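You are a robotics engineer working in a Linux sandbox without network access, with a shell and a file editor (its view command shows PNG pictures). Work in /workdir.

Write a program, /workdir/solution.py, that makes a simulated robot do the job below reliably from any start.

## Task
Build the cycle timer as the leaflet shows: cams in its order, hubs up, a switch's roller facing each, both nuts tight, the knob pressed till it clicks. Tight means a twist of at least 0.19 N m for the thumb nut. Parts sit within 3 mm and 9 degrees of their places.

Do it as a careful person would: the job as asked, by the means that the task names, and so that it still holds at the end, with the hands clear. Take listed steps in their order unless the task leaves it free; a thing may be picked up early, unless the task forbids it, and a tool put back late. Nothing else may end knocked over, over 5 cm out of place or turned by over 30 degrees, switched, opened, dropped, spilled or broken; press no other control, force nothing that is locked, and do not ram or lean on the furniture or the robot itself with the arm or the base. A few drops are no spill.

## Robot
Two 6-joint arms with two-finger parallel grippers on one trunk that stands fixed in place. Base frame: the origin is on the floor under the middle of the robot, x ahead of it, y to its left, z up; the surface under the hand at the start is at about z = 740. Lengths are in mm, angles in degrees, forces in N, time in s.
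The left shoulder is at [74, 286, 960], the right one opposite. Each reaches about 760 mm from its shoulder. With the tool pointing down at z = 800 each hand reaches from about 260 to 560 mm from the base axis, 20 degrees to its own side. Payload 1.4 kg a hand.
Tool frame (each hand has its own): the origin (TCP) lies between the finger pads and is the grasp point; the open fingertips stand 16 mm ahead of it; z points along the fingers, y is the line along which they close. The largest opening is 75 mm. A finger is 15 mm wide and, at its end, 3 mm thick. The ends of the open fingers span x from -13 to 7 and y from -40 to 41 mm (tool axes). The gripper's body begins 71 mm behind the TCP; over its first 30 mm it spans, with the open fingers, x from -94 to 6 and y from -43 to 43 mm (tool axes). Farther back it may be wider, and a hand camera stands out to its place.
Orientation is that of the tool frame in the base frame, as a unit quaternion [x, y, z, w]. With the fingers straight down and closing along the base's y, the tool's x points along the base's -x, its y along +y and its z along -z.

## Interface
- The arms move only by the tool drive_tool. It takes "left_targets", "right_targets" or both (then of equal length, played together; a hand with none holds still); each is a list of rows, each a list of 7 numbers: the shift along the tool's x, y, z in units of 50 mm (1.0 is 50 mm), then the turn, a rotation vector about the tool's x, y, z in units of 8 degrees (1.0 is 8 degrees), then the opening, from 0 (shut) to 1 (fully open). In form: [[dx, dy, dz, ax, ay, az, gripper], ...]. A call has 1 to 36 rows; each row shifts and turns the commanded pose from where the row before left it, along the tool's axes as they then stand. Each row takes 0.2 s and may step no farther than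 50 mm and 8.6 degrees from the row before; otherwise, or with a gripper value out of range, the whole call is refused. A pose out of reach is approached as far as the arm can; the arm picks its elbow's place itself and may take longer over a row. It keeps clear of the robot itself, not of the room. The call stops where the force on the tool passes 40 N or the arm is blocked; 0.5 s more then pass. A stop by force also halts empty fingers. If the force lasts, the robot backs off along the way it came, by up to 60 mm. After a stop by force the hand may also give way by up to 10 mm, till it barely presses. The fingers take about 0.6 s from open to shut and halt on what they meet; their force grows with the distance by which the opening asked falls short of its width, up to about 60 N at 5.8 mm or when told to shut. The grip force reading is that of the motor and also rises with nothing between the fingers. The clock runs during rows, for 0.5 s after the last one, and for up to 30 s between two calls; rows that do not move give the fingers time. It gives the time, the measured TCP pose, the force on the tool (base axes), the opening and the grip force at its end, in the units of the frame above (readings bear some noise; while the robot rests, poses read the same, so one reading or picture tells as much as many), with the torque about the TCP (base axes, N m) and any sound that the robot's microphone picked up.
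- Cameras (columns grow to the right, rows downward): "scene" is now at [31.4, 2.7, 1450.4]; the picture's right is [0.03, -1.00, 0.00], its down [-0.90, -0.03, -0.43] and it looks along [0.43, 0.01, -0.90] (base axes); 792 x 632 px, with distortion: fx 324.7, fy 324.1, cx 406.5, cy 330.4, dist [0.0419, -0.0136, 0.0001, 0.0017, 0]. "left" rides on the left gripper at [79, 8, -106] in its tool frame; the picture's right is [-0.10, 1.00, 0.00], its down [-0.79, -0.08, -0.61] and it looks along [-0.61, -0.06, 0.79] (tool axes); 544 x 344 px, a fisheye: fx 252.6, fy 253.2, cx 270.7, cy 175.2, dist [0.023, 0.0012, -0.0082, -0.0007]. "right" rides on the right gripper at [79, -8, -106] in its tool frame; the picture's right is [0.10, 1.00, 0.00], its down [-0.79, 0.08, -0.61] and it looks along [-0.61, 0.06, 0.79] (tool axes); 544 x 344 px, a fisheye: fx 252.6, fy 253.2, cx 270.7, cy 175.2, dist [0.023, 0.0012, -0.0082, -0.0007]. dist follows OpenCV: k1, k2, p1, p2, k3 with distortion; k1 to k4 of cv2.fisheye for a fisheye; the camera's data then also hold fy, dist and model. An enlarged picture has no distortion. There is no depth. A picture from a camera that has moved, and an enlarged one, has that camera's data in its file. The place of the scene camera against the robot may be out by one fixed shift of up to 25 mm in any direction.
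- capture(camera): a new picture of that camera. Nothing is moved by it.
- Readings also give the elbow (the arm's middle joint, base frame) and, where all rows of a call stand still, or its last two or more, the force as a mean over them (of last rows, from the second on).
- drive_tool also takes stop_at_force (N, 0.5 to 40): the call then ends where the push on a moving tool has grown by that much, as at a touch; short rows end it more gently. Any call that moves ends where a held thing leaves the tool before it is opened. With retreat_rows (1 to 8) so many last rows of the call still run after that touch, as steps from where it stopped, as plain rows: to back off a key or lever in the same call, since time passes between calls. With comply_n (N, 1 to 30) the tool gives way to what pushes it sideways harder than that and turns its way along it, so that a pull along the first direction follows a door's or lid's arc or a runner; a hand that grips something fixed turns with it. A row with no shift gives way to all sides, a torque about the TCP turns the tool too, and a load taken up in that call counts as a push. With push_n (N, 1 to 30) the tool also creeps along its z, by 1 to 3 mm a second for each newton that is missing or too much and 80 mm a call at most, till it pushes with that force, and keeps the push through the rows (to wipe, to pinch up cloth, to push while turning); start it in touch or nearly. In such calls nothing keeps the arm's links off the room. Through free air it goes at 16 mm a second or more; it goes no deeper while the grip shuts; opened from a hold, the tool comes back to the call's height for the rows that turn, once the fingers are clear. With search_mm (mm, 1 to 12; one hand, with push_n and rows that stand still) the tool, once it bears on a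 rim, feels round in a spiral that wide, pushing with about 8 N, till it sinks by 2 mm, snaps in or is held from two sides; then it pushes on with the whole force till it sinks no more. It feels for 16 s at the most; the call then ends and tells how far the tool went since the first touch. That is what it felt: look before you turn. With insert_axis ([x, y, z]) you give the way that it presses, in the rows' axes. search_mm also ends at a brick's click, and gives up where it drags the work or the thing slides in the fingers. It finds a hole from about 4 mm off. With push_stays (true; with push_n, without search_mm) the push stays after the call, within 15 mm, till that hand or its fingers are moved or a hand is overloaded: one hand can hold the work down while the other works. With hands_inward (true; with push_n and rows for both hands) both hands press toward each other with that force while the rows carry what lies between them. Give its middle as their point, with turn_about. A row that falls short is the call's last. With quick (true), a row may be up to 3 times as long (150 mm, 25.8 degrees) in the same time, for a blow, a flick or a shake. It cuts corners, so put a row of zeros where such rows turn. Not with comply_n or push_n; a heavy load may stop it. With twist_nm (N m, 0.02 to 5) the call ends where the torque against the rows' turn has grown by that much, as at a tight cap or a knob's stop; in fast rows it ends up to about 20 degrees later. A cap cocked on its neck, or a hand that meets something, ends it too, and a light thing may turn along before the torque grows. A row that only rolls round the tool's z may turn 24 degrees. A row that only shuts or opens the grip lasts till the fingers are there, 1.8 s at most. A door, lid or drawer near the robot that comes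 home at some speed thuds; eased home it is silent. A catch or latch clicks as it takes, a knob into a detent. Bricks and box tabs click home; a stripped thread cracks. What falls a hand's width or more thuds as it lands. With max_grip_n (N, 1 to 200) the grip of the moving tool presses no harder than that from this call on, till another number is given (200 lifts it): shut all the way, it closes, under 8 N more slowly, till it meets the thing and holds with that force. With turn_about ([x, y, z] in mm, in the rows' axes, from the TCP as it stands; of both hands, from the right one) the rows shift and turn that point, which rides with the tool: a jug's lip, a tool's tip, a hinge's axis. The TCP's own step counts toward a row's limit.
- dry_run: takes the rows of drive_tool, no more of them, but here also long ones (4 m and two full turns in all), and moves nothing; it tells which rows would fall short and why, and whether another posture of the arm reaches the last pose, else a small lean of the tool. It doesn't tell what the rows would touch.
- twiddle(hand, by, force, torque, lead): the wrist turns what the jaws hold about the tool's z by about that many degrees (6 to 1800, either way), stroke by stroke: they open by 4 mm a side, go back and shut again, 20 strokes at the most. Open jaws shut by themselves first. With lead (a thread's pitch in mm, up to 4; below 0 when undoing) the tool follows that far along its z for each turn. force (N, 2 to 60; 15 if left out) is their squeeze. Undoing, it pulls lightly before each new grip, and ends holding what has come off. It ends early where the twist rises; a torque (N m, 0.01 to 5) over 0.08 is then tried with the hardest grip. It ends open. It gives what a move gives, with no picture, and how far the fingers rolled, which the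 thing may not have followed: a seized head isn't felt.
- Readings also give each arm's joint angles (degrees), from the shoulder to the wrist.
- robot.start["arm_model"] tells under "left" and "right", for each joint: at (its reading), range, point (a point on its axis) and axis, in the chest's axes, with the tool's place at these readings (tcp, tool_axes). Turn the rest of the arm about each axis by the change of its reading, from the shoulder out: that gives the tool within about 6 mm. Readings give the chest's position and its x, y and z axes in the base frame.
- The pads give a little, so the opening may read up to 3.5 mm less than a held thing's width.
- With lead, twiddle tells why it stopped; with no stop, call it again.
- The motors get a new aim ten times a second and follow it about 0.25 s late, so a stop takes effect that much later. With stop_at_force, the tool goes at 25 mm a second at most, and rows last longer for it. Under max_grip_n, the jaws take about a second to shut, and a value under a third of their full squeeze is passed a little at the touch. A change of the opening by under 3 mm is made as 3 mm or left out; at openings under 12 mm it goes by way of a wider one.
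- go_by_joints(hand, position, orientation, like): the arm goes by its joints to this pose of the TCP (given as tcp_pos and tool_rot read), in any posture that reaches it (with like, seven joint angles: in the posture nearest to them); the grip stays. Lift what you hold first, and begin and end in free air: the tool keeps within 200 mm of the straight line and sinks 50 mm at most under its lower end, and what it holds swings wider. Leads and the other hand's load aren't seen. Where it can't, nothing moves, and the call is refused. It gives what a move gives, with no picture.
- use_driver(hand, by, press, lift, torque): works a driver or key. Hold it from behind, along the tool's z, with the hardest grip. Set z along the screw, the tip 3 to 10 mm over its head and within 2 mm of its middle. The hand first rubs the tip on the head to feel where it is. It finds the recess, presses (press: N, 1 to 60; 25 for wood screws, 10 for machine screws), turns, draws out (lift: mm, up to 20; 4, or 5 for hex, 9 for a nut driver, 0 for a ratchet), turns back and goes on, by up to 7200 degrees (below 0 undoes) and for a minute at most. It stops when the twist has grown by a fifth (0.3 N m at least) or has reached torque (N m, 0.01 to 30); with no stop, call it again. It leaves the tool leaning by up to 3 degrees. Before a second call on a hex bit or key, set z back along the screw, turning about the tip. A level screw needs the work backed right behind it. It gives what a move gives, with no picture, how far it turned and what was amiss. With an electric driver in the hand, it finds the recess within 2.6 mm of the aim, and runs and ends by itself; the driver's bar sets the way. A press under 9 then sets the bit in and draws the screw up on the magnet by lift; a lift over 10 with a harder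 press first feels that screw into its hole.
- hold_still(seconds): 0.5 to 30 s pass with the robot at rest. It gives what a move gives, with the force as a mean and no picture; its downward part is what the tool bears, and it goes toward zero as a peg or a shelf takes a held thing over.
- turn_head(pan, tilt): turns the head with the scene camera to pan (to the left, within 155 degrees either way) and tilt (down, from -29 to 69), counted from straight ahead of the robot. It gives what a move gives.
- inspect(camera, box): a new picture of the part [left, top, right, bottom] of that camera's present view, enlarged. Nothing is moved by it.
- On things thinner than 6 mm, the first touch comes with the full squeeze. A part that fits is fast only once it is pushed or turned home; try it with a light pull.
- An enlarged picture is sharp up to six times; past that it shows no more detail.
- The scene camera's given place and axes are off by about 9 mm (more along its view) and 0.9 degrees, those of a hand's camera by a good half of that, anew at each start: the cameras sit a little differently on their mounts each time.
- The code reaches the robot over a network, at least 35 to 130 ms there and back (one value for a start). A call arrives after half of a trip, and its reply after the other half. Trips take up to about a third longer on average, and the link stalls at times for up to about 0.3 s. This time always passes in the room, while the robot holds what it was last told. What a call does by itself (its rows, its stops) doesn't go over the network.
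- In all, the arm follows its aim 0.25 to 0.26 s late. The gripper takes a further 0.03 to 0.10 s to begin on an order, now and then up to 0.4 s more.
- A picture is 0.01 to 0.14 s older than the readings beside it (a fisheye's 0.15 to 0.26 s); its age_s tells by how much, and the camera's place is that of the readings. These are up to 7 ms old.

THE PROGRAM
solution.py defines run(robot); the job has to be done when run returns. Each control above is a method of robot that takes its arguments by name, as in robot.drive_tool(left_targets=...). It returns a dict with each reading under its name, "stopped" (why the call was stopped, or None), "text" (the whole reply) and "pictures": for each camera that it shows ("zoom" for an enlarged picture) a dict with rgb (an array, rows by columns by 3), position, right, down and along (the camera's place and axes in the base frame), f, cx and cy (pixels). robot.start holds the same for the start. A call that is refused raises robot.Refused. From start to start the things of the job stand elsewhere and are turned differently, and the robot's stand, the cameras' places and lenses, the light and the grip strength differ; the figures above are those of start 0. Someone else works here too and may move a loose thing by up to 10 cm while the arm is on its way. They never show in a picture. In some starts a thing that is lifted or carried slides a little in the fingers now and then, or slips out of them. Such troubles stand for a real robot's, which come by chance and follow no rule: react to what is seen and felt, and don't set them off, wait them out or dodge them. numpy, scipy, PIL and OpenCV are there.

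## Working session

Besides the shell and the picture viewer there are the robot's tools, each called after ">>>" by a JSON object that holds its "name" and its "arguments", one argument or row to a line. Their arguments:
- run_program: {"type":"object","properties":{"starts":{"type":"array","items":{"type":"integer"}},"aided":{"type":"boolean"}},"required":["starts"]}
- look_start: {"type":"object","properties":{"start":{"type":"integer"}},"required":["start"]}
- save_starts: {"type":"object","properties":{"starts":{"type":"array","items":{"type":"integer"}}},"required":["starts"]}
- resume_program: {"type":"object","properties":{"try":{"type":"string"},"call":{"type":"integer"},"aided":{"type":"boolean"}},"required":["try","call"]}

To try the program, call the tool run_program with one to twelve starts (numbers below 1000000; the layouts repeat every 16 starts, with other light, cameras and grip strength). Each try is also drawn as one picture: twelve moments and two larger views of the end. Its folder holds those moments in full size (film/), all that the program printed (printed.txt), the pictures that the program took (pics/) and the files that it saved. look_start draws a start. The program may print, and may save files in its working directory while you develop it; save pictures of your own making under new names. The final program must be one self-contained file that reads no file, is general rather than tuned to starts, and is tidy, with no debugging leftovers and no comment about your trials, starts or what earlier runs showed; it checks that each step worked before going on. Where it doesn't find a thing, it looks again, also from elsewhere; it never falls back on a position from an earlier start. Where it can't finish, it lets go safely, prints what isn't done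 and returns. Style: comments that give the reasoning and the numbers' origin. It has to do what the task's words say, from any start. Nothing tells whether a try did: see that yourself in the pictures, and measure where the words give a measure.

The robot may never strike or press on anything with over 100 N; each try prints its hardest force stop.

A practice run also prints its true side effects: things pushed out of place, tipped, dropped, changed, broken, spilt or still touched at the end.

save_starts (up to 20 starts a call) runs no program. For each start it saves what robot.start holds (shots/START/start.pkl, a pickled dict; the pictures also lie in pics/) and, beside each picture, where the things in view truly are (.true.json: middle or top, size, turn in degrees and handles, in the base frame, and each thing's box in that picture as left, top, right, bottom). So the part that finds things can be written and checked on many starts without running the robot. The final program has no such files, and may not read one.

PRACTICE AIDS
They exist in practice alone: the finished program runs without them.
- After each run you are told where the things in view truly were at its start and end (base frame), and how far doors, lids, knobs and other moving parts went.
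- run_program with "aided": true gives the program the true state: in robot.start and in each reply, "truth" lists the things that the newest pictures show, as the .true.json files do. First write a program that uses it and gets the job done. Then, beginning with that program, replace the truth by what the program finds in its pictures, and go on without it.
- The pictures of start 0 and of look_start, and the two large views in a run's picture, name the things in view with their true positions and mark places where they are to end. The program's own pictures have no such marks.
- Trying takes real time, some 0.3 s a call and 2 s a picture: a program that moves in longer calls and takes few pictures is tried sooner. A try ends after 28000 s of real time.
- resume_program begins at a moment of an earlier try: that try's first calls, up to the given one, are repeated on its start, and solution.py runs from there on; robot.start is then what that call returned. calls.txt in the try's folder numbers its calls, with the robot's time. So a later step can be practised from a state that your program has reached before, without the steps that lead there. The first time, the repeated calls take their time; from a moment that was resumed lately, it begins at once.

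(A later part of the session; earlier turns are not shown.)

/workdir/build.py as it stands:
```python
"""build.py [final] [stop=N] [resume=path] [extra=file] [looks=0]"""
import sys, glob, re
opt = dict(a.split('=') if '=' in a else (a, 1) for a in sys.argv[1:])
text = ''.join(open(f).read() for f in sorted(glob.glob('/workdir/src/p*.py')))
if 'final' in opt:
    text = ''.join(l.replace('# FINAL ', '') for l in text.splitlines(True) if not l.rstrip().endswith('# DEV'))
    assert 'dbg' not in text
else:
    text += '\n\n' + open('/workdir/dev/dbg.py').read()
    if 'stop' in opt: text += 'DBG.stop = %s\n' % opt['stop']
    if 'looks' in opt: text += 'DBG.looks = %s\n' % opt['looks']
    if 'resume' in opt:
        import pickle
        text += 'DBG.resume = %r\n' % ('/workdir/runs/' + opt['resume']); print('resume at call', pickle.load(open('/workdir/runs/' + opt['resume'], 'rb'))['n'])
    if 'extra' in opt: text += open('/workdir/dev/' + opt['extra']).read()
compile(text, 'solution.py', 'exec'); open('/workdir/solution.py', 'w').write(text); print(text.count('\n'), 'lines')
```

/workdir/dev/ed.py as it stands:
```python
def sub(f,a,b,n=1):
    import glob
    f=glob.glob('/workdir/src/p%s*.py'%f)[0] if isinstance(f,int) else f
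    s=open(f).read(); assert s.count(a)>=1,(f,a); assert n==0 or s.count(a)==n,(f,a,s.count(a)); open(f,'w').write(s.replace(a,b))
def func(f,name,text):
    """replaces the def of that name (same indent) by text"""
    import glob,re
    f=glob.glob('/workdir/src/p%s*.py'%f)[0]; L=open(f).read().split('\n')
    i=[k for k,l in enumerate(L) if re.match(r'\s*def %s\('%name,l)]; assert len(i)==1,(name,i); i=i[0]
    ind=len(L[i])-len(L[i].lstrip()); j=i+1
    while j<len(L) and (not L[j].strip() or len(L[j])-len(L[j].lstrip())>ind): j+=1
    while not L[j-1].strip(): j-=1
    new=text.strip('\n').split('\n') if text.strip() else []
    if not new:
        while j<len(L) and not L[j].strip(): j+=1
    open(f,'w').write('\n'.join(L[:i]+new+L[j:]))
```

```bash
cd /workdir; cat src/p1_geometry.py src/p6_arm.py
```

```text
"""Builds the cycle timer.

The head camera finds the parts and reads the cams' order off the leaflet. The arms'
readings are some millimetres and degrees off, so every grasp and every fit is aimed with
the hand's camera, by laying edge models of the parts over its pictures. A part that the
fitting arm cannot take the right way round is first set down where it can.

Lengths are in mm, angles in degrees, forces in N. Poses are 4 x 4 matrices.
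"""
from contextlib import suppress
from copy import copy
from functools import lru_cache
from itertools import permutations, product
from types import SimpleNamespace

import cv2
import numpy as np
from scipy.spatial import ConvexHull
from scipy.spatial.transform import Rotation


class Trouble(Exception):
    """A step did not work out; the text says which."""


class Refusal(Trouble):
    """The robot would not do it, and nothing has moved."""


# The last two come of a picture or a pose that leaves nothing to reckon with.
MISHAPS = Trouble, ValueError, cv2.error


# ---------------------------------------------------------------------------- geometry

rad, deg, norm = np.radians, np.degrees, np.linalg.norm


def rx(angle):
    c, s = np.cos(rad(angle)), np.sin(rad(angle))
    return np.array([[1, 0, 0], [0, c, -s], [0, s, c]])


def ry(angle):
    c, s = np.cos(rad(angle)), np.sin(rad(angle))
    return np.array([[c, 0, s], [0, 1, 0], [-s, 0, c]])


def rz(angle):
    c, s = np.cos(rad(angle)), np.sin(rad(angle))
    return np.array([[c, -s, 0], [s, c, 0], [0, 0, 1]])


def pose(R=None, p=(0, 0, 0)):
    T = np.eye(4)
    if R is not None:
        T[:3, :3] = R
    T[:3, 3] = p
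    return T


def shift(x=0., y=0., z=0.):
    return pose(None, (x, y, z))


def inv(T):
    return pose(T[:3, :3].T, -T[:3, :3].T @ T[:3, 3])


def apply(T, points):
    return np.asarray(points) @ T[:3, :3].T + T[:3, 3]


def rotvec(R):
    return Rotation.from_matrix(R[:3, :3]).as_rotvec(degrees=True)


def twist(d):
    """The pose of a shift d[:3] and a rotation vector d[3:]."""
    return pose(cv2.Rodrigues(rad(np.asarray(d[3:], float)))[0], d[:3])


def untwist(T):
    return np.r_[T[:3, 3], rotvec(T)]


def wrap(angle):
    return (angle + 180) % 360 - 180


def yaw_of(T):
    return deg(np.arctan2(T[1, 0], T[0, 0]))


def tilt_of(T):
    return deg(np.arccos(np.clip(T[2, 2], -1, 1)))


def nearest_rotation(M):
    U, _, V = np.linalg.svd(M)
    return U @ V


def pointing_down(yaw, pitch=0., roll=0.):
    """The tool's orientation; with yaw 0 its camera is on the robot's side, and a
    positive pitch tips the fingers away from the camera."""
    return rz(yaw) @ ry(180 - pitch) @ rx(roll)


# ---------------------------------------------------------------------------- kinematics
# The links are those of robot.start["arm_model"], written out so that the inverse is in
# closed form. q is: base, shoulder, elbow, wrist pitch, wrist swing, roll.

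SIDE = {'left': 1, 'right': -1}
UPPER_ARM, FOREARM, WRIST, ELBOW_BEND = 264., 252.2, 74., 13.76
WRIST_TO_TCP = np.array([44., 0, 166.3])
Q_LOW = np.array([-148., -88, 2, -88, -88, -118])
Q_HIGH = np.array([148., 118, 162, 88, 88, 118])     # a tighter elbow meets the robot's body


def arm_base(side):
    return np.array([60., 300 * SIDE[side], 960])


def link_angles(q):
    return rad([q[1], q[1] + q[2] - ELBOW_BEND, q[1] + q[2] + q[3]])


def forward(side, q):
    a, links, turn = link_angles(q), np.array([UPPER_ARM, FOREARM, WRIST]), rz(q[0])
    wrist = arm_base(side) + turn @ [20 + links @ np.sin(a), 0, links @ np.cos(a)]
    R = turn @ ry(q[1] + q[2] + q[3]) @ rx(-q[4]) @ rz(q[5])
    return pose(R, wrist + R @ WRIST_TO_TCP)


def forearm(side, q):
    """Points on the axes of the forearm's lower half, of the link from there to the wrist and
    of the motor that stands out from the wrist at right angles."""
    a = link_angles(q.T)[[0, 1, 2, 2]].T - (0, 0, 0, np.pi / 2)
    shares = np.array([[1, .7, 0, 0], [1, 1, 0, 0], [1, 1, .5, 0], [1, 1, 1, 0], [1, 1, 1, .5], [1, 1, 1, 1]])
    links, turn = (shares * (UPPER_ARM, FOREARM, WRIST, 80)).T, rad(q[..., :1])
    out = 20 + np.sin(a) @ links
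    return arm_base(side) + np.stack([out * np.cos(turn), out * np.sin(turn), np.cos(a) @ links], -1)


def inverse(side, T):
    """Joint angles for one pose or a stack of poses; NaN where out of reach."""
    R = T[..., :3, :3]
    wrist = T[..., :3, 3] - R @ WRIST_TO_TCP - arm_base(side)
    base = np.arctan2(wrist[..., 1], wrist[..., 0])
    c, s = np.cos(base)[..., None], np.sin(base)[..., None]
    ahead, across = c * R[..., 0, :] + s * R[..., 1, :], c * R[..., 1, :] - s * R[..., 0, :]
    pitch = np.arctan2(ahead[..., 2], R[..., 2, 2]) % (2 * np.pi)
    out = np.hypot(wrist[..., 0], wrist[..., 1]) - 20 - WRIST * np.sin(pitch)
    up = wrist[..., 2] - WRIST * np.cos(pitch)
    k = (out ** 2 + up ** 2 - UPPER_ARM ** 2 - FOREARM ** 2) / (2 * UPPER_ARM * FOREARM)
    bend = np.arccos(np.where(abs(k) <= 1, k, np.nan))
    shoulder = np.arctan2(out, up) - np.arctan2(FOREARM * np.sin(bend),
                                                UPPER_ARM + FOREARM * np.cos(bend))
    elbow = bend + rad(ELBOW_BEND)
    return deg(np.stack([base, shoulder, elbow, pitch - shoulder - elbow,
                         np.arcsin(np.clip(across[..., 2], -1, 1)),
                         np.arctan2(across[..., 0], across[..., 1])], -1))


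def joint_margin(q):
    """Degrees to the nearest joint limit; the stretched elbow counts as one."""
    room = np.minimum(np.minimum(q - Q_LOW, Q_HIGH - q).min(-1), (q[..., 2] - ELBOW_BEND - 8) / 3)
    return np.nan_to_num(room, nan=-90.)


# ---------------------------------------------------------------------------- the arms

class Link:
    """The robot, with its newest readings."""

    def __init__(self, robot):
        self.robot, self.readings = robot, robot.start
        self.sounds = ''
        self.readings = dbg_start(robot)  # DEV

    def call(self, control, **arguments):
        try:
            reply = getattr(self.robot, control)(**arguments)
        except self.robot.Refused as refusal:
            raise Refusal(f'{control} was refused: {refusal}') from refusal
        dbg_call(control, arguments, reply)  # DEV
        if 'left_tcp_pos' in reply:
            self.readings = reply
        self.sounds += str(reply.get('heard') or '')
        return reply


def route(world, side, start, goal, points):
    """Waypoints for the joints. The way keeps a wide berth, which narrows only toward ends
    that are themselves near something."""
    obstacles = world.obstacles()

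    def room(q):
        """The hand's and the forearm's to what is mapped, the hand's to whatever may stand on
        the rest of the table; and where the hand is."""
        T = world.tool(side, q)
        return np.array([min(obstacles.clearance(T, points), apply(T, points)[:, 2].min() - world.table),
                         world.arm_room(side, q),
                         max(T[2, 3] - world.table - 140, 75 - world.beyond(T[:2, 3]))]), T[:3, 3]

    def rows(a, b):
        return max(norm(forward(side, a)[:3, 3] - forward(side, b)[:3, 3]) / 45, abs(a - b).max() / 8)

    def ways_out(q):
        T = world.tool(side, q)
        inward = (arm_base(side) - T[:3, 3])[:2]
        steps = ((40, 0), (90, 0), (140, 0), (200, 0), (50, 50), (120, 70), (190, 140), (40, -50), (150, -70))
        raised = world.joints(side, np.array([shift(*back * inward / norm(inward), up) @ T
                                              for up, back in steps]))
        return [q, *raised[joint_margin(raised) > 1]]

    @lru_cache(maxsize=None)
    def shortfall(a, b):
        worst = 0.
        for q in np.linspace(stops[a], stops[b], 2 + int(3 * rows(stops[a], stops[b]))):
            has, here = room(q)
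            berth = np.minimum(*(had - 2 + .25 * norm(here - there) for had, there in ends))
            worst = max(worst, *(np.minimum(berth, 25) - has))
        return worst
    ends = room(start), room(goal)
    outs, ins = ways_out(start), ways_out(goal)
    stops = outs + ins
    ways = [(0, i, len(outs) + j, len(outs)) for i in range(len(outs)) for j in range(len(ins))]
    ways.sort(key=lambda way: sum(rows(stops[a], stops[b]) for a, b in zip(way, way[1:])))
    for allowed in (0., 6., 14.):
        for way in ways:
            if all(shortfall(way[k], way[k + 1]) <= allowed for k in (0, 2, 1)):
                dbg('route', way, allowed)  # DEV
                return [stops[k] for k in dict.fromkeys(way)]
    raise Trouble(f'the {side} arm has no free way')


class Arm:
    """Moves one arm by its joints, whose friction decides where it ends up."""
    # How far each joint trails its aim, in degrees.
    LAG = np.array([.35, .9, .5, .45, .45, .4])
    # A dying shake leaves each joint near the middle of its friction band, and the tool
    # within a millimetre. Shoulder and elbow swing against each other to keep the height.
    SHAKE = np.outer([1.5, -1.2, 1, -.8, .65, -.5, .35, -.2, 0, 0], [.8, 1.2, -1, 1, -.9, .9])
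    STIFFNESS = rad([80, 80, 80, 10, 10, 10])       # N m to the degree
    GRIP = 50.      # firm, as all the parts are solid, but the jaws still shut gently

    def __init__(self, link, world, side):
        self.link, self.world, self.side = link, world, side
        self.lens = link.readings['pictures'][side]
        self.given_mount = inv(self.reading) @ View(self.lens, side).given_pose
        world.mounts[side] = self.given_mount
        self.aim = self.q
        self.droop = np.array([0, 0, .2, 0, 0, 0])      # where the joints settle, less their aims
        self.opening = 75.
        self.load, self.held = None, None       # the thing in the fingers, and its pose there
        self.parked = self.calibrated = False
        self.looks = 0

    def read(self, name):
        return self.link.readings[f'{self.side}_{name}']

    @property
    def reading(self):
        return pose(Rotation.from_quat(self.read('tool_rot')).as_matrix(), self.read('tcp_pos'))

    def joints_at(self, reading):
        """The pose is read more finely than the joints, but fails at a stretched elbow."""
        q = inverse(self.side, reading)
        return q if np.isfinite(q).all() else np.array(self.read('joint angles')[:6], float)

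    @property
    def q(self):
        return self.joints_at(self.reading)

    @property
    def tool(self):
        return self.world.tool(self.side, self.q)

    def joints_for(self, T):
        q = self.world.joints(self.side, T)
        if np.min(joint_margin(q)) < -1.5:
            raise Trouble(f'a pose is out of the {self.side} arm\'s reach')
        return q

    def points(self):
        """The hand and its load."""
        hand = hand_points(int(self.read('width') if self.load else self.opening))
        return np.vstack([hand, apply(self.held, part_points(self.load.kind))]) if self.load else hand

    def rows_to(self, q):
        """Rows that take the aim straight to q in joint space, each within the row's limits."""
        for count in range(1, 200):
            path = [forward(self.side, at) for at in np.linspace(self.aim, q, count + 1)]
            steps = np.array([untwist(inv(a) @ b) for a, b in zip(path, path[1:])])
            if norm(steps[:, :3], axis=1).max() < 48 and norm(steps[:, 3:], axis=1).max() < 8.3:
                break
        self.aim = np.array(q, float)
        return [[*step, self.opening / 75] for step in (steps / (50, 50, 50, 8, 8, 8)).tolist()]

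    def drive(self, aims, may_stop=False, **options):
        """Plays the joints' aims; tells whether all of them were played."""
        rows = [row for q in aims for row in self.rows_to(q)]
        for first in range(0, len(rows), 36):
            reply = self.link.call('drive_tool', **{f'{self.side}_targets': rows[first:first + 36]}, **options)
            if reply['stopped']:
                self.aim = self.q
                if may_stop and not self.has_lost_load():
                    return False
                raise Trouble(f'the {self.side} arm was stopped: {reply["stopped"]}')
            if 'short by' in reply['text'] and first + 36 >= len(rows):
                self.confirm_aim()
        dbg_joints(self)  # DEV
        return True

    def has_lost_load(self):
        return self.load is not None and self.read('width') < 10       # the thinnest part is 18

    def confirm_aim(self):
        """Rows only add to the robot's aim, which is not told, and which shifts at a stop or
        under a grip on something fast. A move by joints sets it outright. If that is refused,
        the aim as reckoned has to do; it is off by a few millimetres at most."""
        q = self.q
        T = forward(self.side, q)
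        with suppress(Refusal):
            reply = self.link.call('go_by_joints', hand=self.side, position=T[:3, 3].tolist(),
                                   orientation=Rotation.from_matrix(T[:3, :3]).as_quat().tolist())
            self.aim = q
            if reply['stopped']:
                raise Trouble(f'the {self.side} arm was stopped: {reply["stopped"]}')

    def lead(self, q, motion):
        """The aim that brings the joints to q when they move that way."""
        return q - self.droop + self.LAG * np.tanh(motion / .25)

    def travel(self, q):
        self.confirm_aim()
        stops = route(self.world, self.side, self.q, q, self.points())
        self.parked = False
        self.drive(stops[1:-1] + [self.lead(q, q - stops[-2])] * 2)

    def glide(self, goal, step=15., **options):
        """Straight to the true pose goal. The first row is short, for the joints to break away."""
        start = self.tool
        move = untwist(inv(start) @ goal)
        count = int(max(norm(move[:3]) / step, norm(move[3:]) / 5)) + 1
        shares = np.r_[0, .25, 1:count + 1] / count
        path = self.joints_for(np.array([start @ twist(share * move) for share in shares]))
        aims = self.lead(path[1:], np.diff(path, axis=0) / np.diff(shares)[:, None])
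        return self.drive([*aims, aims[-1]], **options)

    def settle(self, q):
        self.drive(q - self.droop + self.SHAKE)
        dbg('settle', self.q - q, 'droop', self.droop, 'at', q.round())  # DEV
        self.droop += .35 * np.clip(self.q - q, -.5, .5)

    def shoulder_turn(self, q, drop):
        """The turn of the shoulder alone that lowers the tool by so much."""
        reach = norm((forward(self.side, q)[:3, 3] - arm_base(self.side))[:2]) - 20
        return np.array([0, deg(drop / reach), 0, 0, 0, 0])

    def poise(self, goal, above):
        """Settles where a stroke of the shoulder leads to the goal."""
        q = self.joints_for(goal)
        self.settle(q - self.shoulder_turn(q, above))

    def stroke(self, drop, lean=0.):
        """Goes down from a settled pose. Friction holds the other joints exactly where they
        are, which no move of them all could match. The shoulder goes on by lean degrees, or
        less within a reach of 350 mm, where a degree (6 mm there) presses harder."""
        turn = self.shoulder_turn(self.q, drop) + lean * np.minimum(self.shoulder_turn(self.q, 6.), 1)
        aims = np.tile(self.aim, (5, 1))
        aims[:, 1] = self.lead(self.q + np.outer([.25, .5, .75, 1, 1], turn), 10 * turn)[:, 1]
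        before = self.q  # DEV
        self.drive(aims, may_stop=True)
        dbg('stroke', turn[1], self.q - before, 'aim', self.aim[1] - self.q[1], self.read('force'))  # DEV

    def orbit(self, axis, grip, start, end, **options):
        """Turns the hand about the z of axis; grip is its pose in those axes at yaw 0."""
        yaws = np.linspace(start, end, int(abs(end - start) / 7.5) + 2)
        path = self.joints_for(np.array([axis @ pose(rz(yaw)) @ grip for yaw in yaws]))
        aims = self.lead(path, np.gradient(path, axis=0))
        return self.drive([*aims, aims[-1]], **options)

    def loaded(self, q, force):
        """The aim past q at which fingertips that are held up there press straight down: each
        joint takes its share. Merely aiming lower would also push them sideways."""
        heights = [apply(forward(self.side, q + d), PAD[1])[2] for d in np.vstack([np.zeros(6), .01 * np.eye(6)])]
        torques = force * deg(heights[0] - np.array(heights[1:])) / .01 / 1000
        return self.lead(q, torques) + torques / self.STIFFNESS

    def bear_down(self, q, force):
        aim = self.loaded(q, force)
        return self.drive([(self.aim + aim) / 2, aim, aim], may_stop=True)

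    def drag(self, way, force):
        """Moves the fingertips level by way while they press down."""
        shares = np.linspace(0, 1, int(norm(way) / 6) + 2)
        path = self.joints_for(np.array([shift(*share * way) @ self.tool for share in shares]))
        aims = np.array([self.loaded(q, force) for q in path]) + self.LAG * np.tanh(np.gradient(path, axis=0) / .25)
        return self.drive([aims[0], *aims, aims[-1]], may_stop=True)

    def wiggle(self, goal, radius, turn=0.):
        """Circles about a goal that is blocked, in a widening spiral, to let a hole find its
        pin. The shoulder keeps leaning on it."""
        phases = np.arange(0, 1081, 45)
        sizes = np.linspace(.3, 1, len(phases))
        path = self.joints_for(np.array([goal] + [
            shift(*goal[:3, 3] + size * radius * rz(phase)[0]) @ pose(rz(size * turn * np.sin(rad(.7 * phase)))
                                                                      @ goal[:3, :3])
            for phase, size in zip(phases, sizes)] + [goal]))
        motion = 8 * np.diff(path, axis=0)
        motion[:, 1] = 1
        return self.drive(self.lead(path[1:], motion), may_stop=True)

    def set_opening(self, opening, force=GRIP):
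        """Fingertips that bear on the table can jar on it as they start. The stop that this
        brings takes the load off them, so that they then go through."""
        self.opening = opening
        if not self.drive([self.aim] * 2, may_stop=True, max_grip_n=force):
            self.drive([self.aim] * 2, max_grip_n=force)

    def look(self, points):
        """An enlarged picture of the points. Boxes under 90 pixels would show no more."""
        uv = to_pixels(self.lens, apply(inv(self.tool @ self.world.mounts[self.side]), points))
        size = np.array(self.lens['rgb'].shape[1::-1])
        low, high = np.clip(uv.min(0) - 6, 0, size), np.clip(uv.max(0) + 6, 0, size)
        half = np.minimum(max(45, (high - low).max() / 2), size / 2)
        centre = np.clip((low + high) / 2, half, size - half)
        reply = self.link.call('inspect', camera=self.side,
                               box=np.r_[centre - half, centre + half].astype(int).tolist())
        view = View(reply['pictures']['zoom'], self.side, width=self.read('width'))
        view.q = self.joints_at(view.given_pose @ inv(self.given_mount))
        return view

    def park(self):
        """Folded away to its own side, out of the other arm's way and the head camera's."""
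        if not self.parked:
            q = np.array([95. * SIDE[self.side], -10, 100, 80, 0, 0])
            if self.world.frame.mapped:
                self.travel(q)
            else:       # at the start the hands are above everything
                self.drive([q, q])
            self.parked = True

    def find_mount(self):
        """The camera sits some millimetres off its given place; the fingers show where."""
        shape = fingers_shape(round(self.read('width'), 1))
        view = self.look(apply(self.tool, shape.points[shape.points[:, 2] > -25]))
        fits = [fit_shape(shape, inv(self.given_mount) @ shift(*offset), view, (), (8, 8, 8, .3, .3, .3), 5.)
                for offset in product((0, -8, 8), repeat=3)]
        fit = max(fits, key=lambda fit: fit.score)
        dbg_fit('fingers', view, shape, fit, (), untwist(inv(self.given_mount) @ inv(fit.T)))  # DEV
        if fit.score > .5:
            self.world.mounts[self.side] = inv(fit.T)
        return fit.score > .5
```

```bash
cd /workdir; cat src/p5_plan.py
```

```text
# ---------------------------------------------------------------------------- planning

PAD = np.array([[-5.7, 0, 16], [7, 0, 16]])     # the ends of a fingertip, in tool axes
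EYE = (79, 0, -106)                             # the camera, likewise
PLAY_AT_PICK, PLAY_AT_SEAT, PLAY_AT_NUT = 9., 4.5, 7.   # how far each finger stands off the part
HOVER = 30.
AJAR = 45       # the opening that lets the camera see what the shut fingertips are to touch
SLACK = 2.5     # in mm or degrees: what a plan keeps in hand for the errors of its doing


def pad_middle(height):
    """The middle of the pads, that far behind the fingertips; their back edge slants."""
    return np.array([.6 - .4 * (height - 3), 0, 16 - height])


def pad_contacts(outline, yaw, aside=0.):
    """Where two pads that close across the direction yaw meet the outline."""
    dense = Shape(0., .5)
    dense.edge(level(outline, 0), True)
    points = dense.points @ rz(yaw)
    points = points[abs(points[:, 0] - aside) < 6.3]
    return [points[sign * points[:, 1] > (sign * points[:, 1]).max() - .05].mean(0)[:2] for sign in (1, -1)]


@lru_cache(maxsize=None)
def grasps_of(kind):
    """The ways to hold a kind: the tool's pose in its axes, the width held and a cost.

    Pitch (about the line along which the fingers close) leaves the pads flat on the part
    and lets the arm reach farther. Roll does that too, but lifts one pad off a thin part.
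    """
    plate = kind.name == 'top plate'
    pitches = (0, 10, -10, 20, -20, 30, 38, -28 if kind is kind.upright else 44)
    # (roll, height of the fingertips over the part's underside); on its sticks the plate
    # lets the fingers go on past it.
    stances = [(roll, 0.) for roll in (0, 5, -5, 9, -9)]
    if plate:
        stances = [(0, 0.)] + [(roll, -3.5) for roll in (0, 5, -5, 9, -9, 14, -14)]
    grasps = []
    for yaw in range(0, 360, kind.grips_every):
        one, other = pad_contacts(kind.outline, yaw)
        width, middle = one[1] - other[1], (one[1] + other[1]) / 2
        # A pad that lands on the flank of a lobe would turn the cam as the fingers shut.
        skew = max(abs(a[0] - b[0]) + 4 * abs(a[1] - b[1] - width)
                   for a, b in (pad_contacts(kind.outline, yaw, aside) for aside in (-1.5, 0, 1.5)))
        for pitch, (roll, tips), along in product(pitches, stances, (0, 55, -55) if plate else (0,)):
            R = pointing_down(yaw, pitch, roll)
            ends = np.vstack([PAD + (0, sign * width / 2, 0) for sign in (1, -1)]) @ R.T
            lowest = ends[:, 2].reshape(2, 2).min(1)
            z = tips - (lowest.max() if tips < 0 else lowest.min())
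            T = pose(R, (*(rz(yaw) @ (along, middle, 0) - R @ pad_middle(kind.waist))[:2], z))
            cost = (min(skew, 10) * .4 + .12 * abs(pitch) + .004 * pitch ** 2 + .6 * abs(roll)
                    + .08 * abs(along))
            grasps.append(SimpleNamespace(T=T, width=width, cost=cost, yaw=yaw, tilt=(pitch, roll),
                                          tips=tips, along=along))
    return grasps


def tips_of(T, width):
    """The height of the lowest corner of the fingertips."""
    return min(apply(T, PAD + (0, sign * width / 2, 0))[:, 2].min() for sign in (1, -1))


def opening_for(width, play):
    return int(min(75, round(width + 2 * play)))


def gripping_points(width, play):
    """The hand both shut on the part and opened from it."""
    return hand_points(opening_for(width, 0), opening_for(width, play))


def reach_cost(world, side, T, rise, slack=0.):
    """For tool poses that are to be reached from rise above; infinite if out of reach.
    Two millimetres of room for the arm count as much as a degree for a joint."""
    q = world.joints(side, T)
    margin = np.array(np.minimum(joint_margin(q), joint_margin(world.joints(side, shift(z=rise) @ T)) + 1))
    reached = margin > 0
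    margin[reached] = np.minimum(margin[reached], 3 + world.arm_room(side, q[reached]) / 2)
    return np.where(margin < 3 - slack, np.inf, .08 * np.maximum(13 - margin, 0) ** 2)


def tight_cost(clearance, least, slack=0.):
    return np.inf if clearance < least - slack else .15 * max(least + 7 - clearance, 0) ** 2


def table_cost(obstacles, T, width):
    """For a tool pose that takes a part off the table or sets it down."""
    points = gripping_points(width, PLAY_AT_PICK)
    T = shift(z=max(0, obstacles.table - tips_of(T, width))) @ T
    if apply(T, points[points[:, 2] < -20])[:, 2].min() < obstacles.table + 8:
        return np.inf
    return tight_cost(min(obstacles.clearance(T, points),
                          obstacles.clearance(shift(z=HOVER) @ T, points) - 1), 2.)


def seat_cost(obstacles, T, width, may_stop_short, slack=0.):
    """For a tool pose that fits a part, and how far above its seat the part is let go.
    The shaft or a post can be in the hand's way; the part then slides the last bit."""
    points = gripping_points(width, PLAY_AT_SEAT)
    pads = points[:, 2] > 10        # these end beside the part, just above the one below
    options = []
    for short in (1., 4., 7., 10., 13.) if may_stop_short else (1.,):
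        at = shift(z=short) @ T
        clearance = min(obstacles.clearance(at, points[~pads]), obstacles.clearance(at, points[pads]) + 4)
        options.append((tight_cost(clearance, 2.5, slack) + .4 * short, short))
        if clearance > 9:
            break
    return min(options)


def seat_turns(kind):
    """The turns of a part that all leave it as the leaflet shows."""
    return np.arange(0, 360, kind.repeats or 15)


def fitting_costs(world, side, thing, seat, obstacles):
    """For each grasp, the cost of fitting the part from it with this arm."""
    grasps = grasps_of(thing.kind)
    tools = world.place(world.frame) @ seat.pose @ np.array([g.T for g in grasps])
    costs = reach_cost(world, side, tools, seat.rise)
    for i in np.flatnonzero(np.isfinite(costs)):
        if abs(grasps[i].tilt[1]) > (9 if thing.name == 'top plate' else 5) or grasps[i].along:
            costs[i] = np.inf
        else:
            costs[i] += seat_cost(obstacles, tools[i], grasps[i].width, seat.slides)[0]
    # Grasps that differ by a turn that the part does not show are as good as their best.
    keys, best = [(g.yaw % (thing.kind.repeats or 15), g.tilt, g.tips, g.along) for g in grasps], {}
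    for key, cost in zip(keys, costs):
        best[key] = min(cost, best.get(key, np.inf))
    # A tilted grasp costs again here, as the fit is harder to see and to feel.
    return np.array([best[key] + grasp.cost for key, grasp in zip(keys, grasps)])


def lookout(world, side, obstacles, T):
    """A cost, and the tool's pose for a look at what it is to touch at T: right above, or
    farther out if the robot's platform would hide it from there."""
    options = []
    for out in (0, 25, 50):
        above = shift(out, 0, HOVER) @ T
        free = obstacles.distances(np.linspace(apply(above, EYE), T[:3, 3], 20), slice(2)).min()
        stretch = out and .04 * out + reach_cost(world, side, above, 0., SLACK)
        options.append((tight_cost(free / 2, 2.) + stretch, above))
        if free > 18:
            break
    return min(options, key=lambda option: option[0])


def taking_costs(world, side, thing, obstacles):
    """A part that lies on something is best gripped with the fingertips past it. If they
    cannot go past, they may come down on what it lies on."""
    grasps, raised = grasps_of(thing.kind), thing.rest > 0
    tools = world.place(thing) @ np.array([shift(z=3 * (raised and g.tips == 0)) @ g.T for g in grasps])
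    costs = reach_cost(world, side, tools, HOVER)
    costs += [g.cost + (30 * raised if g.tips == 0 else 0 if raised else np.inf) for g in grasps]
    for i in np.flatnonzero(np.isfinite(costs)):
        costs[i] += table_cost(obstacles, tools[i], grasps[i].width) + lookout(world, side, obstacles, tools[i])[0]
    for failed in thing.failed_grasps:      # those within 30 mm and 30 degrees of it count as alike
        costs += 12 * ((norm((tools - failed)[:, :3, 3], axis=1) < 30)
                       & (norm((tools - failed)[:, :3, :3], axis=(1, 2)) < .73))
    return costs


def tipping(kind, held):
    """How to let a fallen part go so that it falls on toward upright: a cost, and its pose
    over the table. The more the hand is pitched, the sooner its body meets the table, and
    the farther the part has to drop."""
    part, hand = apply(held @ kind.lie, kind.upright.shape.points), hand_points(0)
    margins = np.where(hand[:, 2] < -20, 10, .5)
    options = [(np.inf, None)]
    for pitch in range(-84, 85, 2):
        R = pointing_down(0, pitch)
        tilt, drop = tilt_of(pose(R) @ held @ kind.lie), (margins - hand @ R[2]).max() + (part @ R[2]).min()
        if tilt < kind.balance:
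            height = max(drop, 0) - (part @ R[2]).min()
            options.append((2 * max(drop, 0) + .2 * tilt, pose(R, (0, 0, height)) @ held))
    return min(options, key=lambda option: option[0])


@lru_cache(maxsize=None)
def tipping_costs(kind):
    return np.array([np.inf if g.tilt[1] else tipping(kind, inv(g.T))[0] for g in grasps_of(kind)])


def free_spots(world, kind, obstacles):
    """Places to set a part down, with their cost. The table's rim is not known, but it
    lies outside the hull of the places where things were found."""
    spots = level(np.mgrid[190:700:15, -450:600:15].reshape(2, -1).T, world.table + 4)
    spots = spots[world.beyond(spots[:, :2]) < 10]
    room = obstacles.distances(spots).min(0) - min(kind.radius, 30)
    return spots[room > 14, :2], .006 * np.maximum(55 - room[room > 14], 0) ** 2


def nearest_spot(world, arm):
    """A pose at which the arm can be rid of its load as it holds it. A fallen part is tipped
    toward upright if that can be done, and is given room to topple, well inside the table."""
    kind, obstacles = arm.load.kind, world.obstacles()
    xy, crowding = free_spots(world, kind, obstacles)
    stance = None if kind is kind.upright else tipping(kind, arm.held)[1]
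    if stance is None:
        stance = pose()
    else:
        crowding = 4 * crowding + .15 * np.maximum(world.beyond(xy) + 70, 0)
    places = np.array([pose(rz(yaw), (*p, world.table)) for p in xy for yaw in range(0, 360, 20)]) @ stance
    tools = places @ inv(arm.held)
    costs = np.repeat(crowding, 18) + reach_cost(world, arm.side, tools, HOVER)
    costs += .02 * norm(places[:, :2, 3] - arm.tool[:2, 3], axis=1)
    for k in np.argsort(costs)[:np.isfinite(costs).sum()]:
        if (table_cost(obstacles, tools[k], arm.read('width')) < 3
                and obstacles.clearance(places[k], part_points(kind)) > 10):
            return places[k]
    raise Trouble(f'there is no room to set the {kind.name} down')


def plan_relay(world, thing, takes, fits, obstacles):
    """The cheapest way by a spot on the table: (cost, arm, grasp, the part's pose there)."""
    kind, grasps = thing.kind, grasps_of(thing.kind)
    tools = np.array([g.T for g in grasps])
    xy, crowding = free_spots(world, kind, obstacles)
    if not len(xy):
        return None
    places = np.array([pose(rz(yaw), (*p, world.table)) for p in xy for yaw in range(0, 360, 20)])
    legs = []
    for costs in (takes, {side: fits[side] + [g.cost for g in grasps] for side in fits}):
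        ranked = sorted((cost, side, i) for side in costs for i, cost in enumerate(costs[side])
                        if np.isfinite(cost) and (costs is takes or grasps[i].tips >= 0))
        # The best of each tilt come first, so that a far spot is not ruled out for want of pitch.
        firsts = list({(side, grasps[i].tilt): (cost, side, i) for cost, side, i in ranked[::-1]}.values())
        chosen = list(dict.fromkeys(ranked[:6] + sorted(firsts)[:10]))
        if not chosen:
            return None
        table = np.array([cost + reach_cost(world, side, places @ tools[i], HOVER) for cost, side, i in chosen])
        legs.append((chosen, table))
    totals = legs[0][1].min(0) + legs[1][1].min(0) + np.repeat(crowding, 18)
    totals += .004 * norm(places[:, :2, 3] - world.place(world.frame)[:2, 3], axis=1)
    points, best = part_points(kind), None
    for tried, k in enumerate(np.argsort(totals)):
        if not np.isfinite(totals[k]) or (best and (totals[k] > best[0] or tried > 150)):
            break
        total = totals[k] + tight_cost(obstacles.clearance(places[k], points), 8.)
        picks = []
        for chosen, table in legs:
            extra = [(table[j, k] - table[:, k].min()
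                      + table_cost(obstacles, places[k] @ tools[chosen[j][2]], grasps[chosen[j][2]].width), j)
                     for j in np.argsort(table[:, k])[:3] if np.isfinite(total + table[j, k])]
            cost, j = min(extra, default=(np.inf, 0))
            total += cost
            picks.append(chosen[j])
        if np.isfinite(total) and (not best or total < best[0]):
            best = total, picks[0][1], grasps[picks[0][2]], places[k]
    return best


def plan(world, thing, seat):
    """The next leg of a part's way to its seat: (cost, arm, grasp, spot). The spot is None
    where the part goes straight to its seat or, if it has fallen over, is tipped back at once.
    Gives None if no arm can take it."""
    obstacles, kind, grasps = world.obstacles(without=thing), thing.kind, grasps_of(thing.kind)
    fits = {side: fitting_costs(world, side, thing, seat, obstacles) if kind is kind.upright else tipping_costs(kind)
            for side in SIDE}
    takes = {side: taking_costs(world, side, thing, obstacles) for side in SIDE}
    options = []
    for side in SIDE:
        costs = takes[side] + fits[side]
        options.append((costs.min(), side, grasps[np.argmin(costs)], None))
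    # What a second grasp is worth against a cramped or tilted one; a third is worth less.
    relay_cost = 9. * (1 + thing.relays)
    floor = min(c.min() for c in takes.values()) + min(c.min() for c in fits.values())
    if min(option[0] for option in options) > floor + relay_cost:
        relay = plan_relay(world, thing, takes, fits, obstacles)
        if relay:
            options.append((relay[0] + relay_cost, *relay[1:]))
    best = min(options, key=lambda option: option[0])
    return best if np.isfinite(best[0]) else None


def plan_dragging(world, thing, inward=0.):
    """For a part that no hand can take where it lies. A hand that only has to touch it can
    lean much farther. Gives (arm, the tool's pose in the part's axes with the lowest corner
    of the shut fingertips on its middle, the way to a better place). There the corner hooks
    into a disc's hole; only if that is too far is the disc touched by so much farther inward."""
    kind, obstacles, here = thing.kind, world.obstacles(without=thing), world.place(thing)
    corners = np.vstack([PAD + (0, y, 0) for y in (-2, 2)])
    leans = list(product((10, -10, 20, -20, 30, -28, 36, 41), (0, 15, -15, 30, -30, 42, -42, 50, -50)))
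    homeward = min((apply(inv(here), arm_base(side))[:2] for side in SIDE), key=norm)
    top = np.r_[inward * homeward / norm(homeward), kind.height]
    touches, leaning = [], []
    for yaw, lean in product(range(0, 360, 15), leans):
        R = pointing_down(yaw, *lean)
        tips = corners @ R.T
        touches.append(pose(R, top - tips[tips[:, 2] < tips[:, 2].min() + .1].mean(0)))
        leaning.append(.002 * (lean[0] ** 2 + 2 * lean[1] ** 2))
    tools = here @ np.array(touches)
    xy, crowding = free_spots(world, kind, obstacles)
    lengths = norm(xy - here[:2, 3], axis=1)
    stretch = np.min([norm(xy - arm_base(side)[:2], axis=1) for side in SIDE], axis=0)
    costs = crowding + .03 * lengths + .1 * (np.maximum(stretch - 470, 0) + np.maximum(280 - xy[:, 0], 0))
    room = min(6., obstacles.clearance(here, part_points(kind)) - 1)
    for k in (k for k in np.argsort(costs) if 25 < lengths[k] < 220):
        way = xy[k] - here[:2, 3]
        steps = [shift(*share * way) for share in np.linspace(0, 1, int(lengths[k] / 12) + 2)]
        if any(obstacles.clearance(step @ here, part_points(kind)) < room for step in steps):
            continue
        options = []
        for side in SIDE:
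            reaches = np.max([reach_cost(world, side, step @ tools, HOVER, 1.) for step in steps], axis=0)
            options += [(cost, side, i) for i, cost in enumerate(reaches + leaning) if np.isfinite(cost)]
        for _, side, i in sorted(options):
            (blindness, above), shut = lookout(world, side, obstacles, tools[i]), hand_points(0)
            if (apply(tools[i], shut[shut[:, 2] < -20])[:, 2].min() > world.table + 12
                    and np.isfinite(blindness) and obstacles.clearance(above, hand_points(0, AJAR)) > 3
                    and all(obstacles.clearance(step @ tools[i], shut) > 3 for step in steps)):
                return side, touches[i], way
    return plan_dragging(world, thing, .6 * kind.radius) if kind.disc and not inward else None


def plan_turning(world, nut):
    """How to turn a nut that sits on its stud: (arm, the tool's pose in the nut's axes at
    yaw 0, the yaws at which a stroke begins and ends). Clockwise from above tightens.

    Pitched by some 12 degrees, the wrist stands right over the nut, so that a stroke is the
    wrist's work alone; more pitch reaches farther.
    """
    obstacles, axis, options = world.obstacles(without=nut), world.place(nut), []
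    points, yaws = gripping_points(2 * nut.kind.radius, PLAY_AT_NUT), np.arange(0, 720, 5.)
    for side, pitch in product(SIDE, (12, 20, 28, 4)):
        R = pointing_down(0, pitch)
        grip = pose(R, (0, 0, nut.kind.waist) - R @ pad_middle(8.))
        tools = np.array([axis @ pose(rz(yaw)) @ grip for yaw in yaws[:72]])
        free = np.isfinite(reach_cost(world, side, tools, 15.))
        for i in np.flatnonzero(free):
            free[i] = obstacles.clearance(tools[i], points[points[:, 2] < 5]) > 4
        ends = np.flatnonzero(~np.tile(free, 2))        # twice round, for runs that pass yaw 0
        k = np.argmax(np.diff(ends))
        first, last = yaws[ends[k + 1] - 1], yaws[ends[k] + 1]
        options.append((first - last - 2 * abs(pitch - 12), side, grip, first, last))
    _, side, grip, first, last = max(options, key=lambda option: option[0])
    if first - last < 30:
        raise Trouble('a thumb nut is out of reach for turning')
    return side, grip, first, last


def plan_pressing(world, knob):
    """The arm and the tool's pose for pressing the knob with the shut fingertips. Pitched
    by 10 degrees, the wrist stands over the fingertips and has nothing to bear."""
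    obstacles, options = world.obstacles(without=knob), []
    top = world.place(knob) @ shift(z=knob.kind.height)
    for side, pitch in product(SIDE, (10, 18, 26, 2)):
        turns = [pointing_down(yaw, pitch) for yaw in range(0, 360, 10)]
        tools = np.array([top @ pose(R, -R @ PAD[1]) for R in turns])     # the tips' lower edge
        costs = reach_cost(world, side, tools, 20.) + .4 * abs(pitch - 10)
        costs += .05 * np.nan_to_num(abs(world.joints(side, tools)[:, 5]))
        options += [(cost, side, T) for cost, T in zip(costs, tools) if np.isfinite(cost)]
    for _, side, T in sorted(options, key=lambda option: option[0]):
        if obstacles.clearance(T, hand_points(0)) > 5:
            return side, T
    raise Trouble('the knob is out of reach for pressing')


def seats_in_order(cams):
    """The leaflet's steps as (kind's name, seat). A seat has the part's pose in the frame's
    axes, the height at which it meets the tips that it goes over, where those are, and the
    depth past which it is surely on them."""
    def seat(x, z, entry, holes, slides=True, sure=3.5):
        return SimpleNamespace(pose=shift(x, 0, z), entry=entry, rise=entry - z + 18, sure=sure,
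                               holes=np.array(holes, float), slides=slides, thing=None)

    def on_shaft(z, slides=True):
        return seat(SHAFT_X, z, SHAFT_TOP, [[0, 0, 0]], slides)

    def on_pins(z):
        return seat(PINS_X, z, PINS_TOP, [[0, -PINS_Y, 0], [0, PINS_Y, 0]], sure=5.5)
    steps = [('spacer', on_pins(0)), ('ratchet wheel', on_shaft(0))]
    for layer, cam in enumerate(cams):
        steps += [('switch', on_pins(8 + layer * LAYER)), (cam, on_shaft(8 + layer * LAYER))]
    steps.append(('top plate', seat(0, POSTS_TOP, SHAFT_TOP, [[x, 0, 0] for x in (-POSTS_X, SHAFT_X, POSTS_X)])))
    # A nut meets its stud's point 2.3 mm over the thread, and drops 6.5 mm from there.
    steps += [('thumb nut', seat(x, POSTS_TOP + 3, STUDS_TOP + 2.3, [[0, 0, 0]], False, 2.8))
              for x in (POSTS_X, -POSTS_X)]
    return steps + [('dial', on_shaft(POSTS_TOP + 3)), ('knob', on_shaft(POSTS_TOP + 11, False))]
```

```bash
cd /workdir/dev; python3 - <<'E'
from ed import *
sub(1,"""fitting arm cannot take the right way round is first set down where it can.
""","""fitting arm cannot take the right way round is first set down where it can; one that is too
far to grip is slid nearer; one that has fallen over is tipped back upright. Each part is
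looked at on its seat before the next step; the nuts are felt tight, the knob heard to click.
""")
E
cd ..; python3 build.py looks=0
```

```text
2775 lines
```

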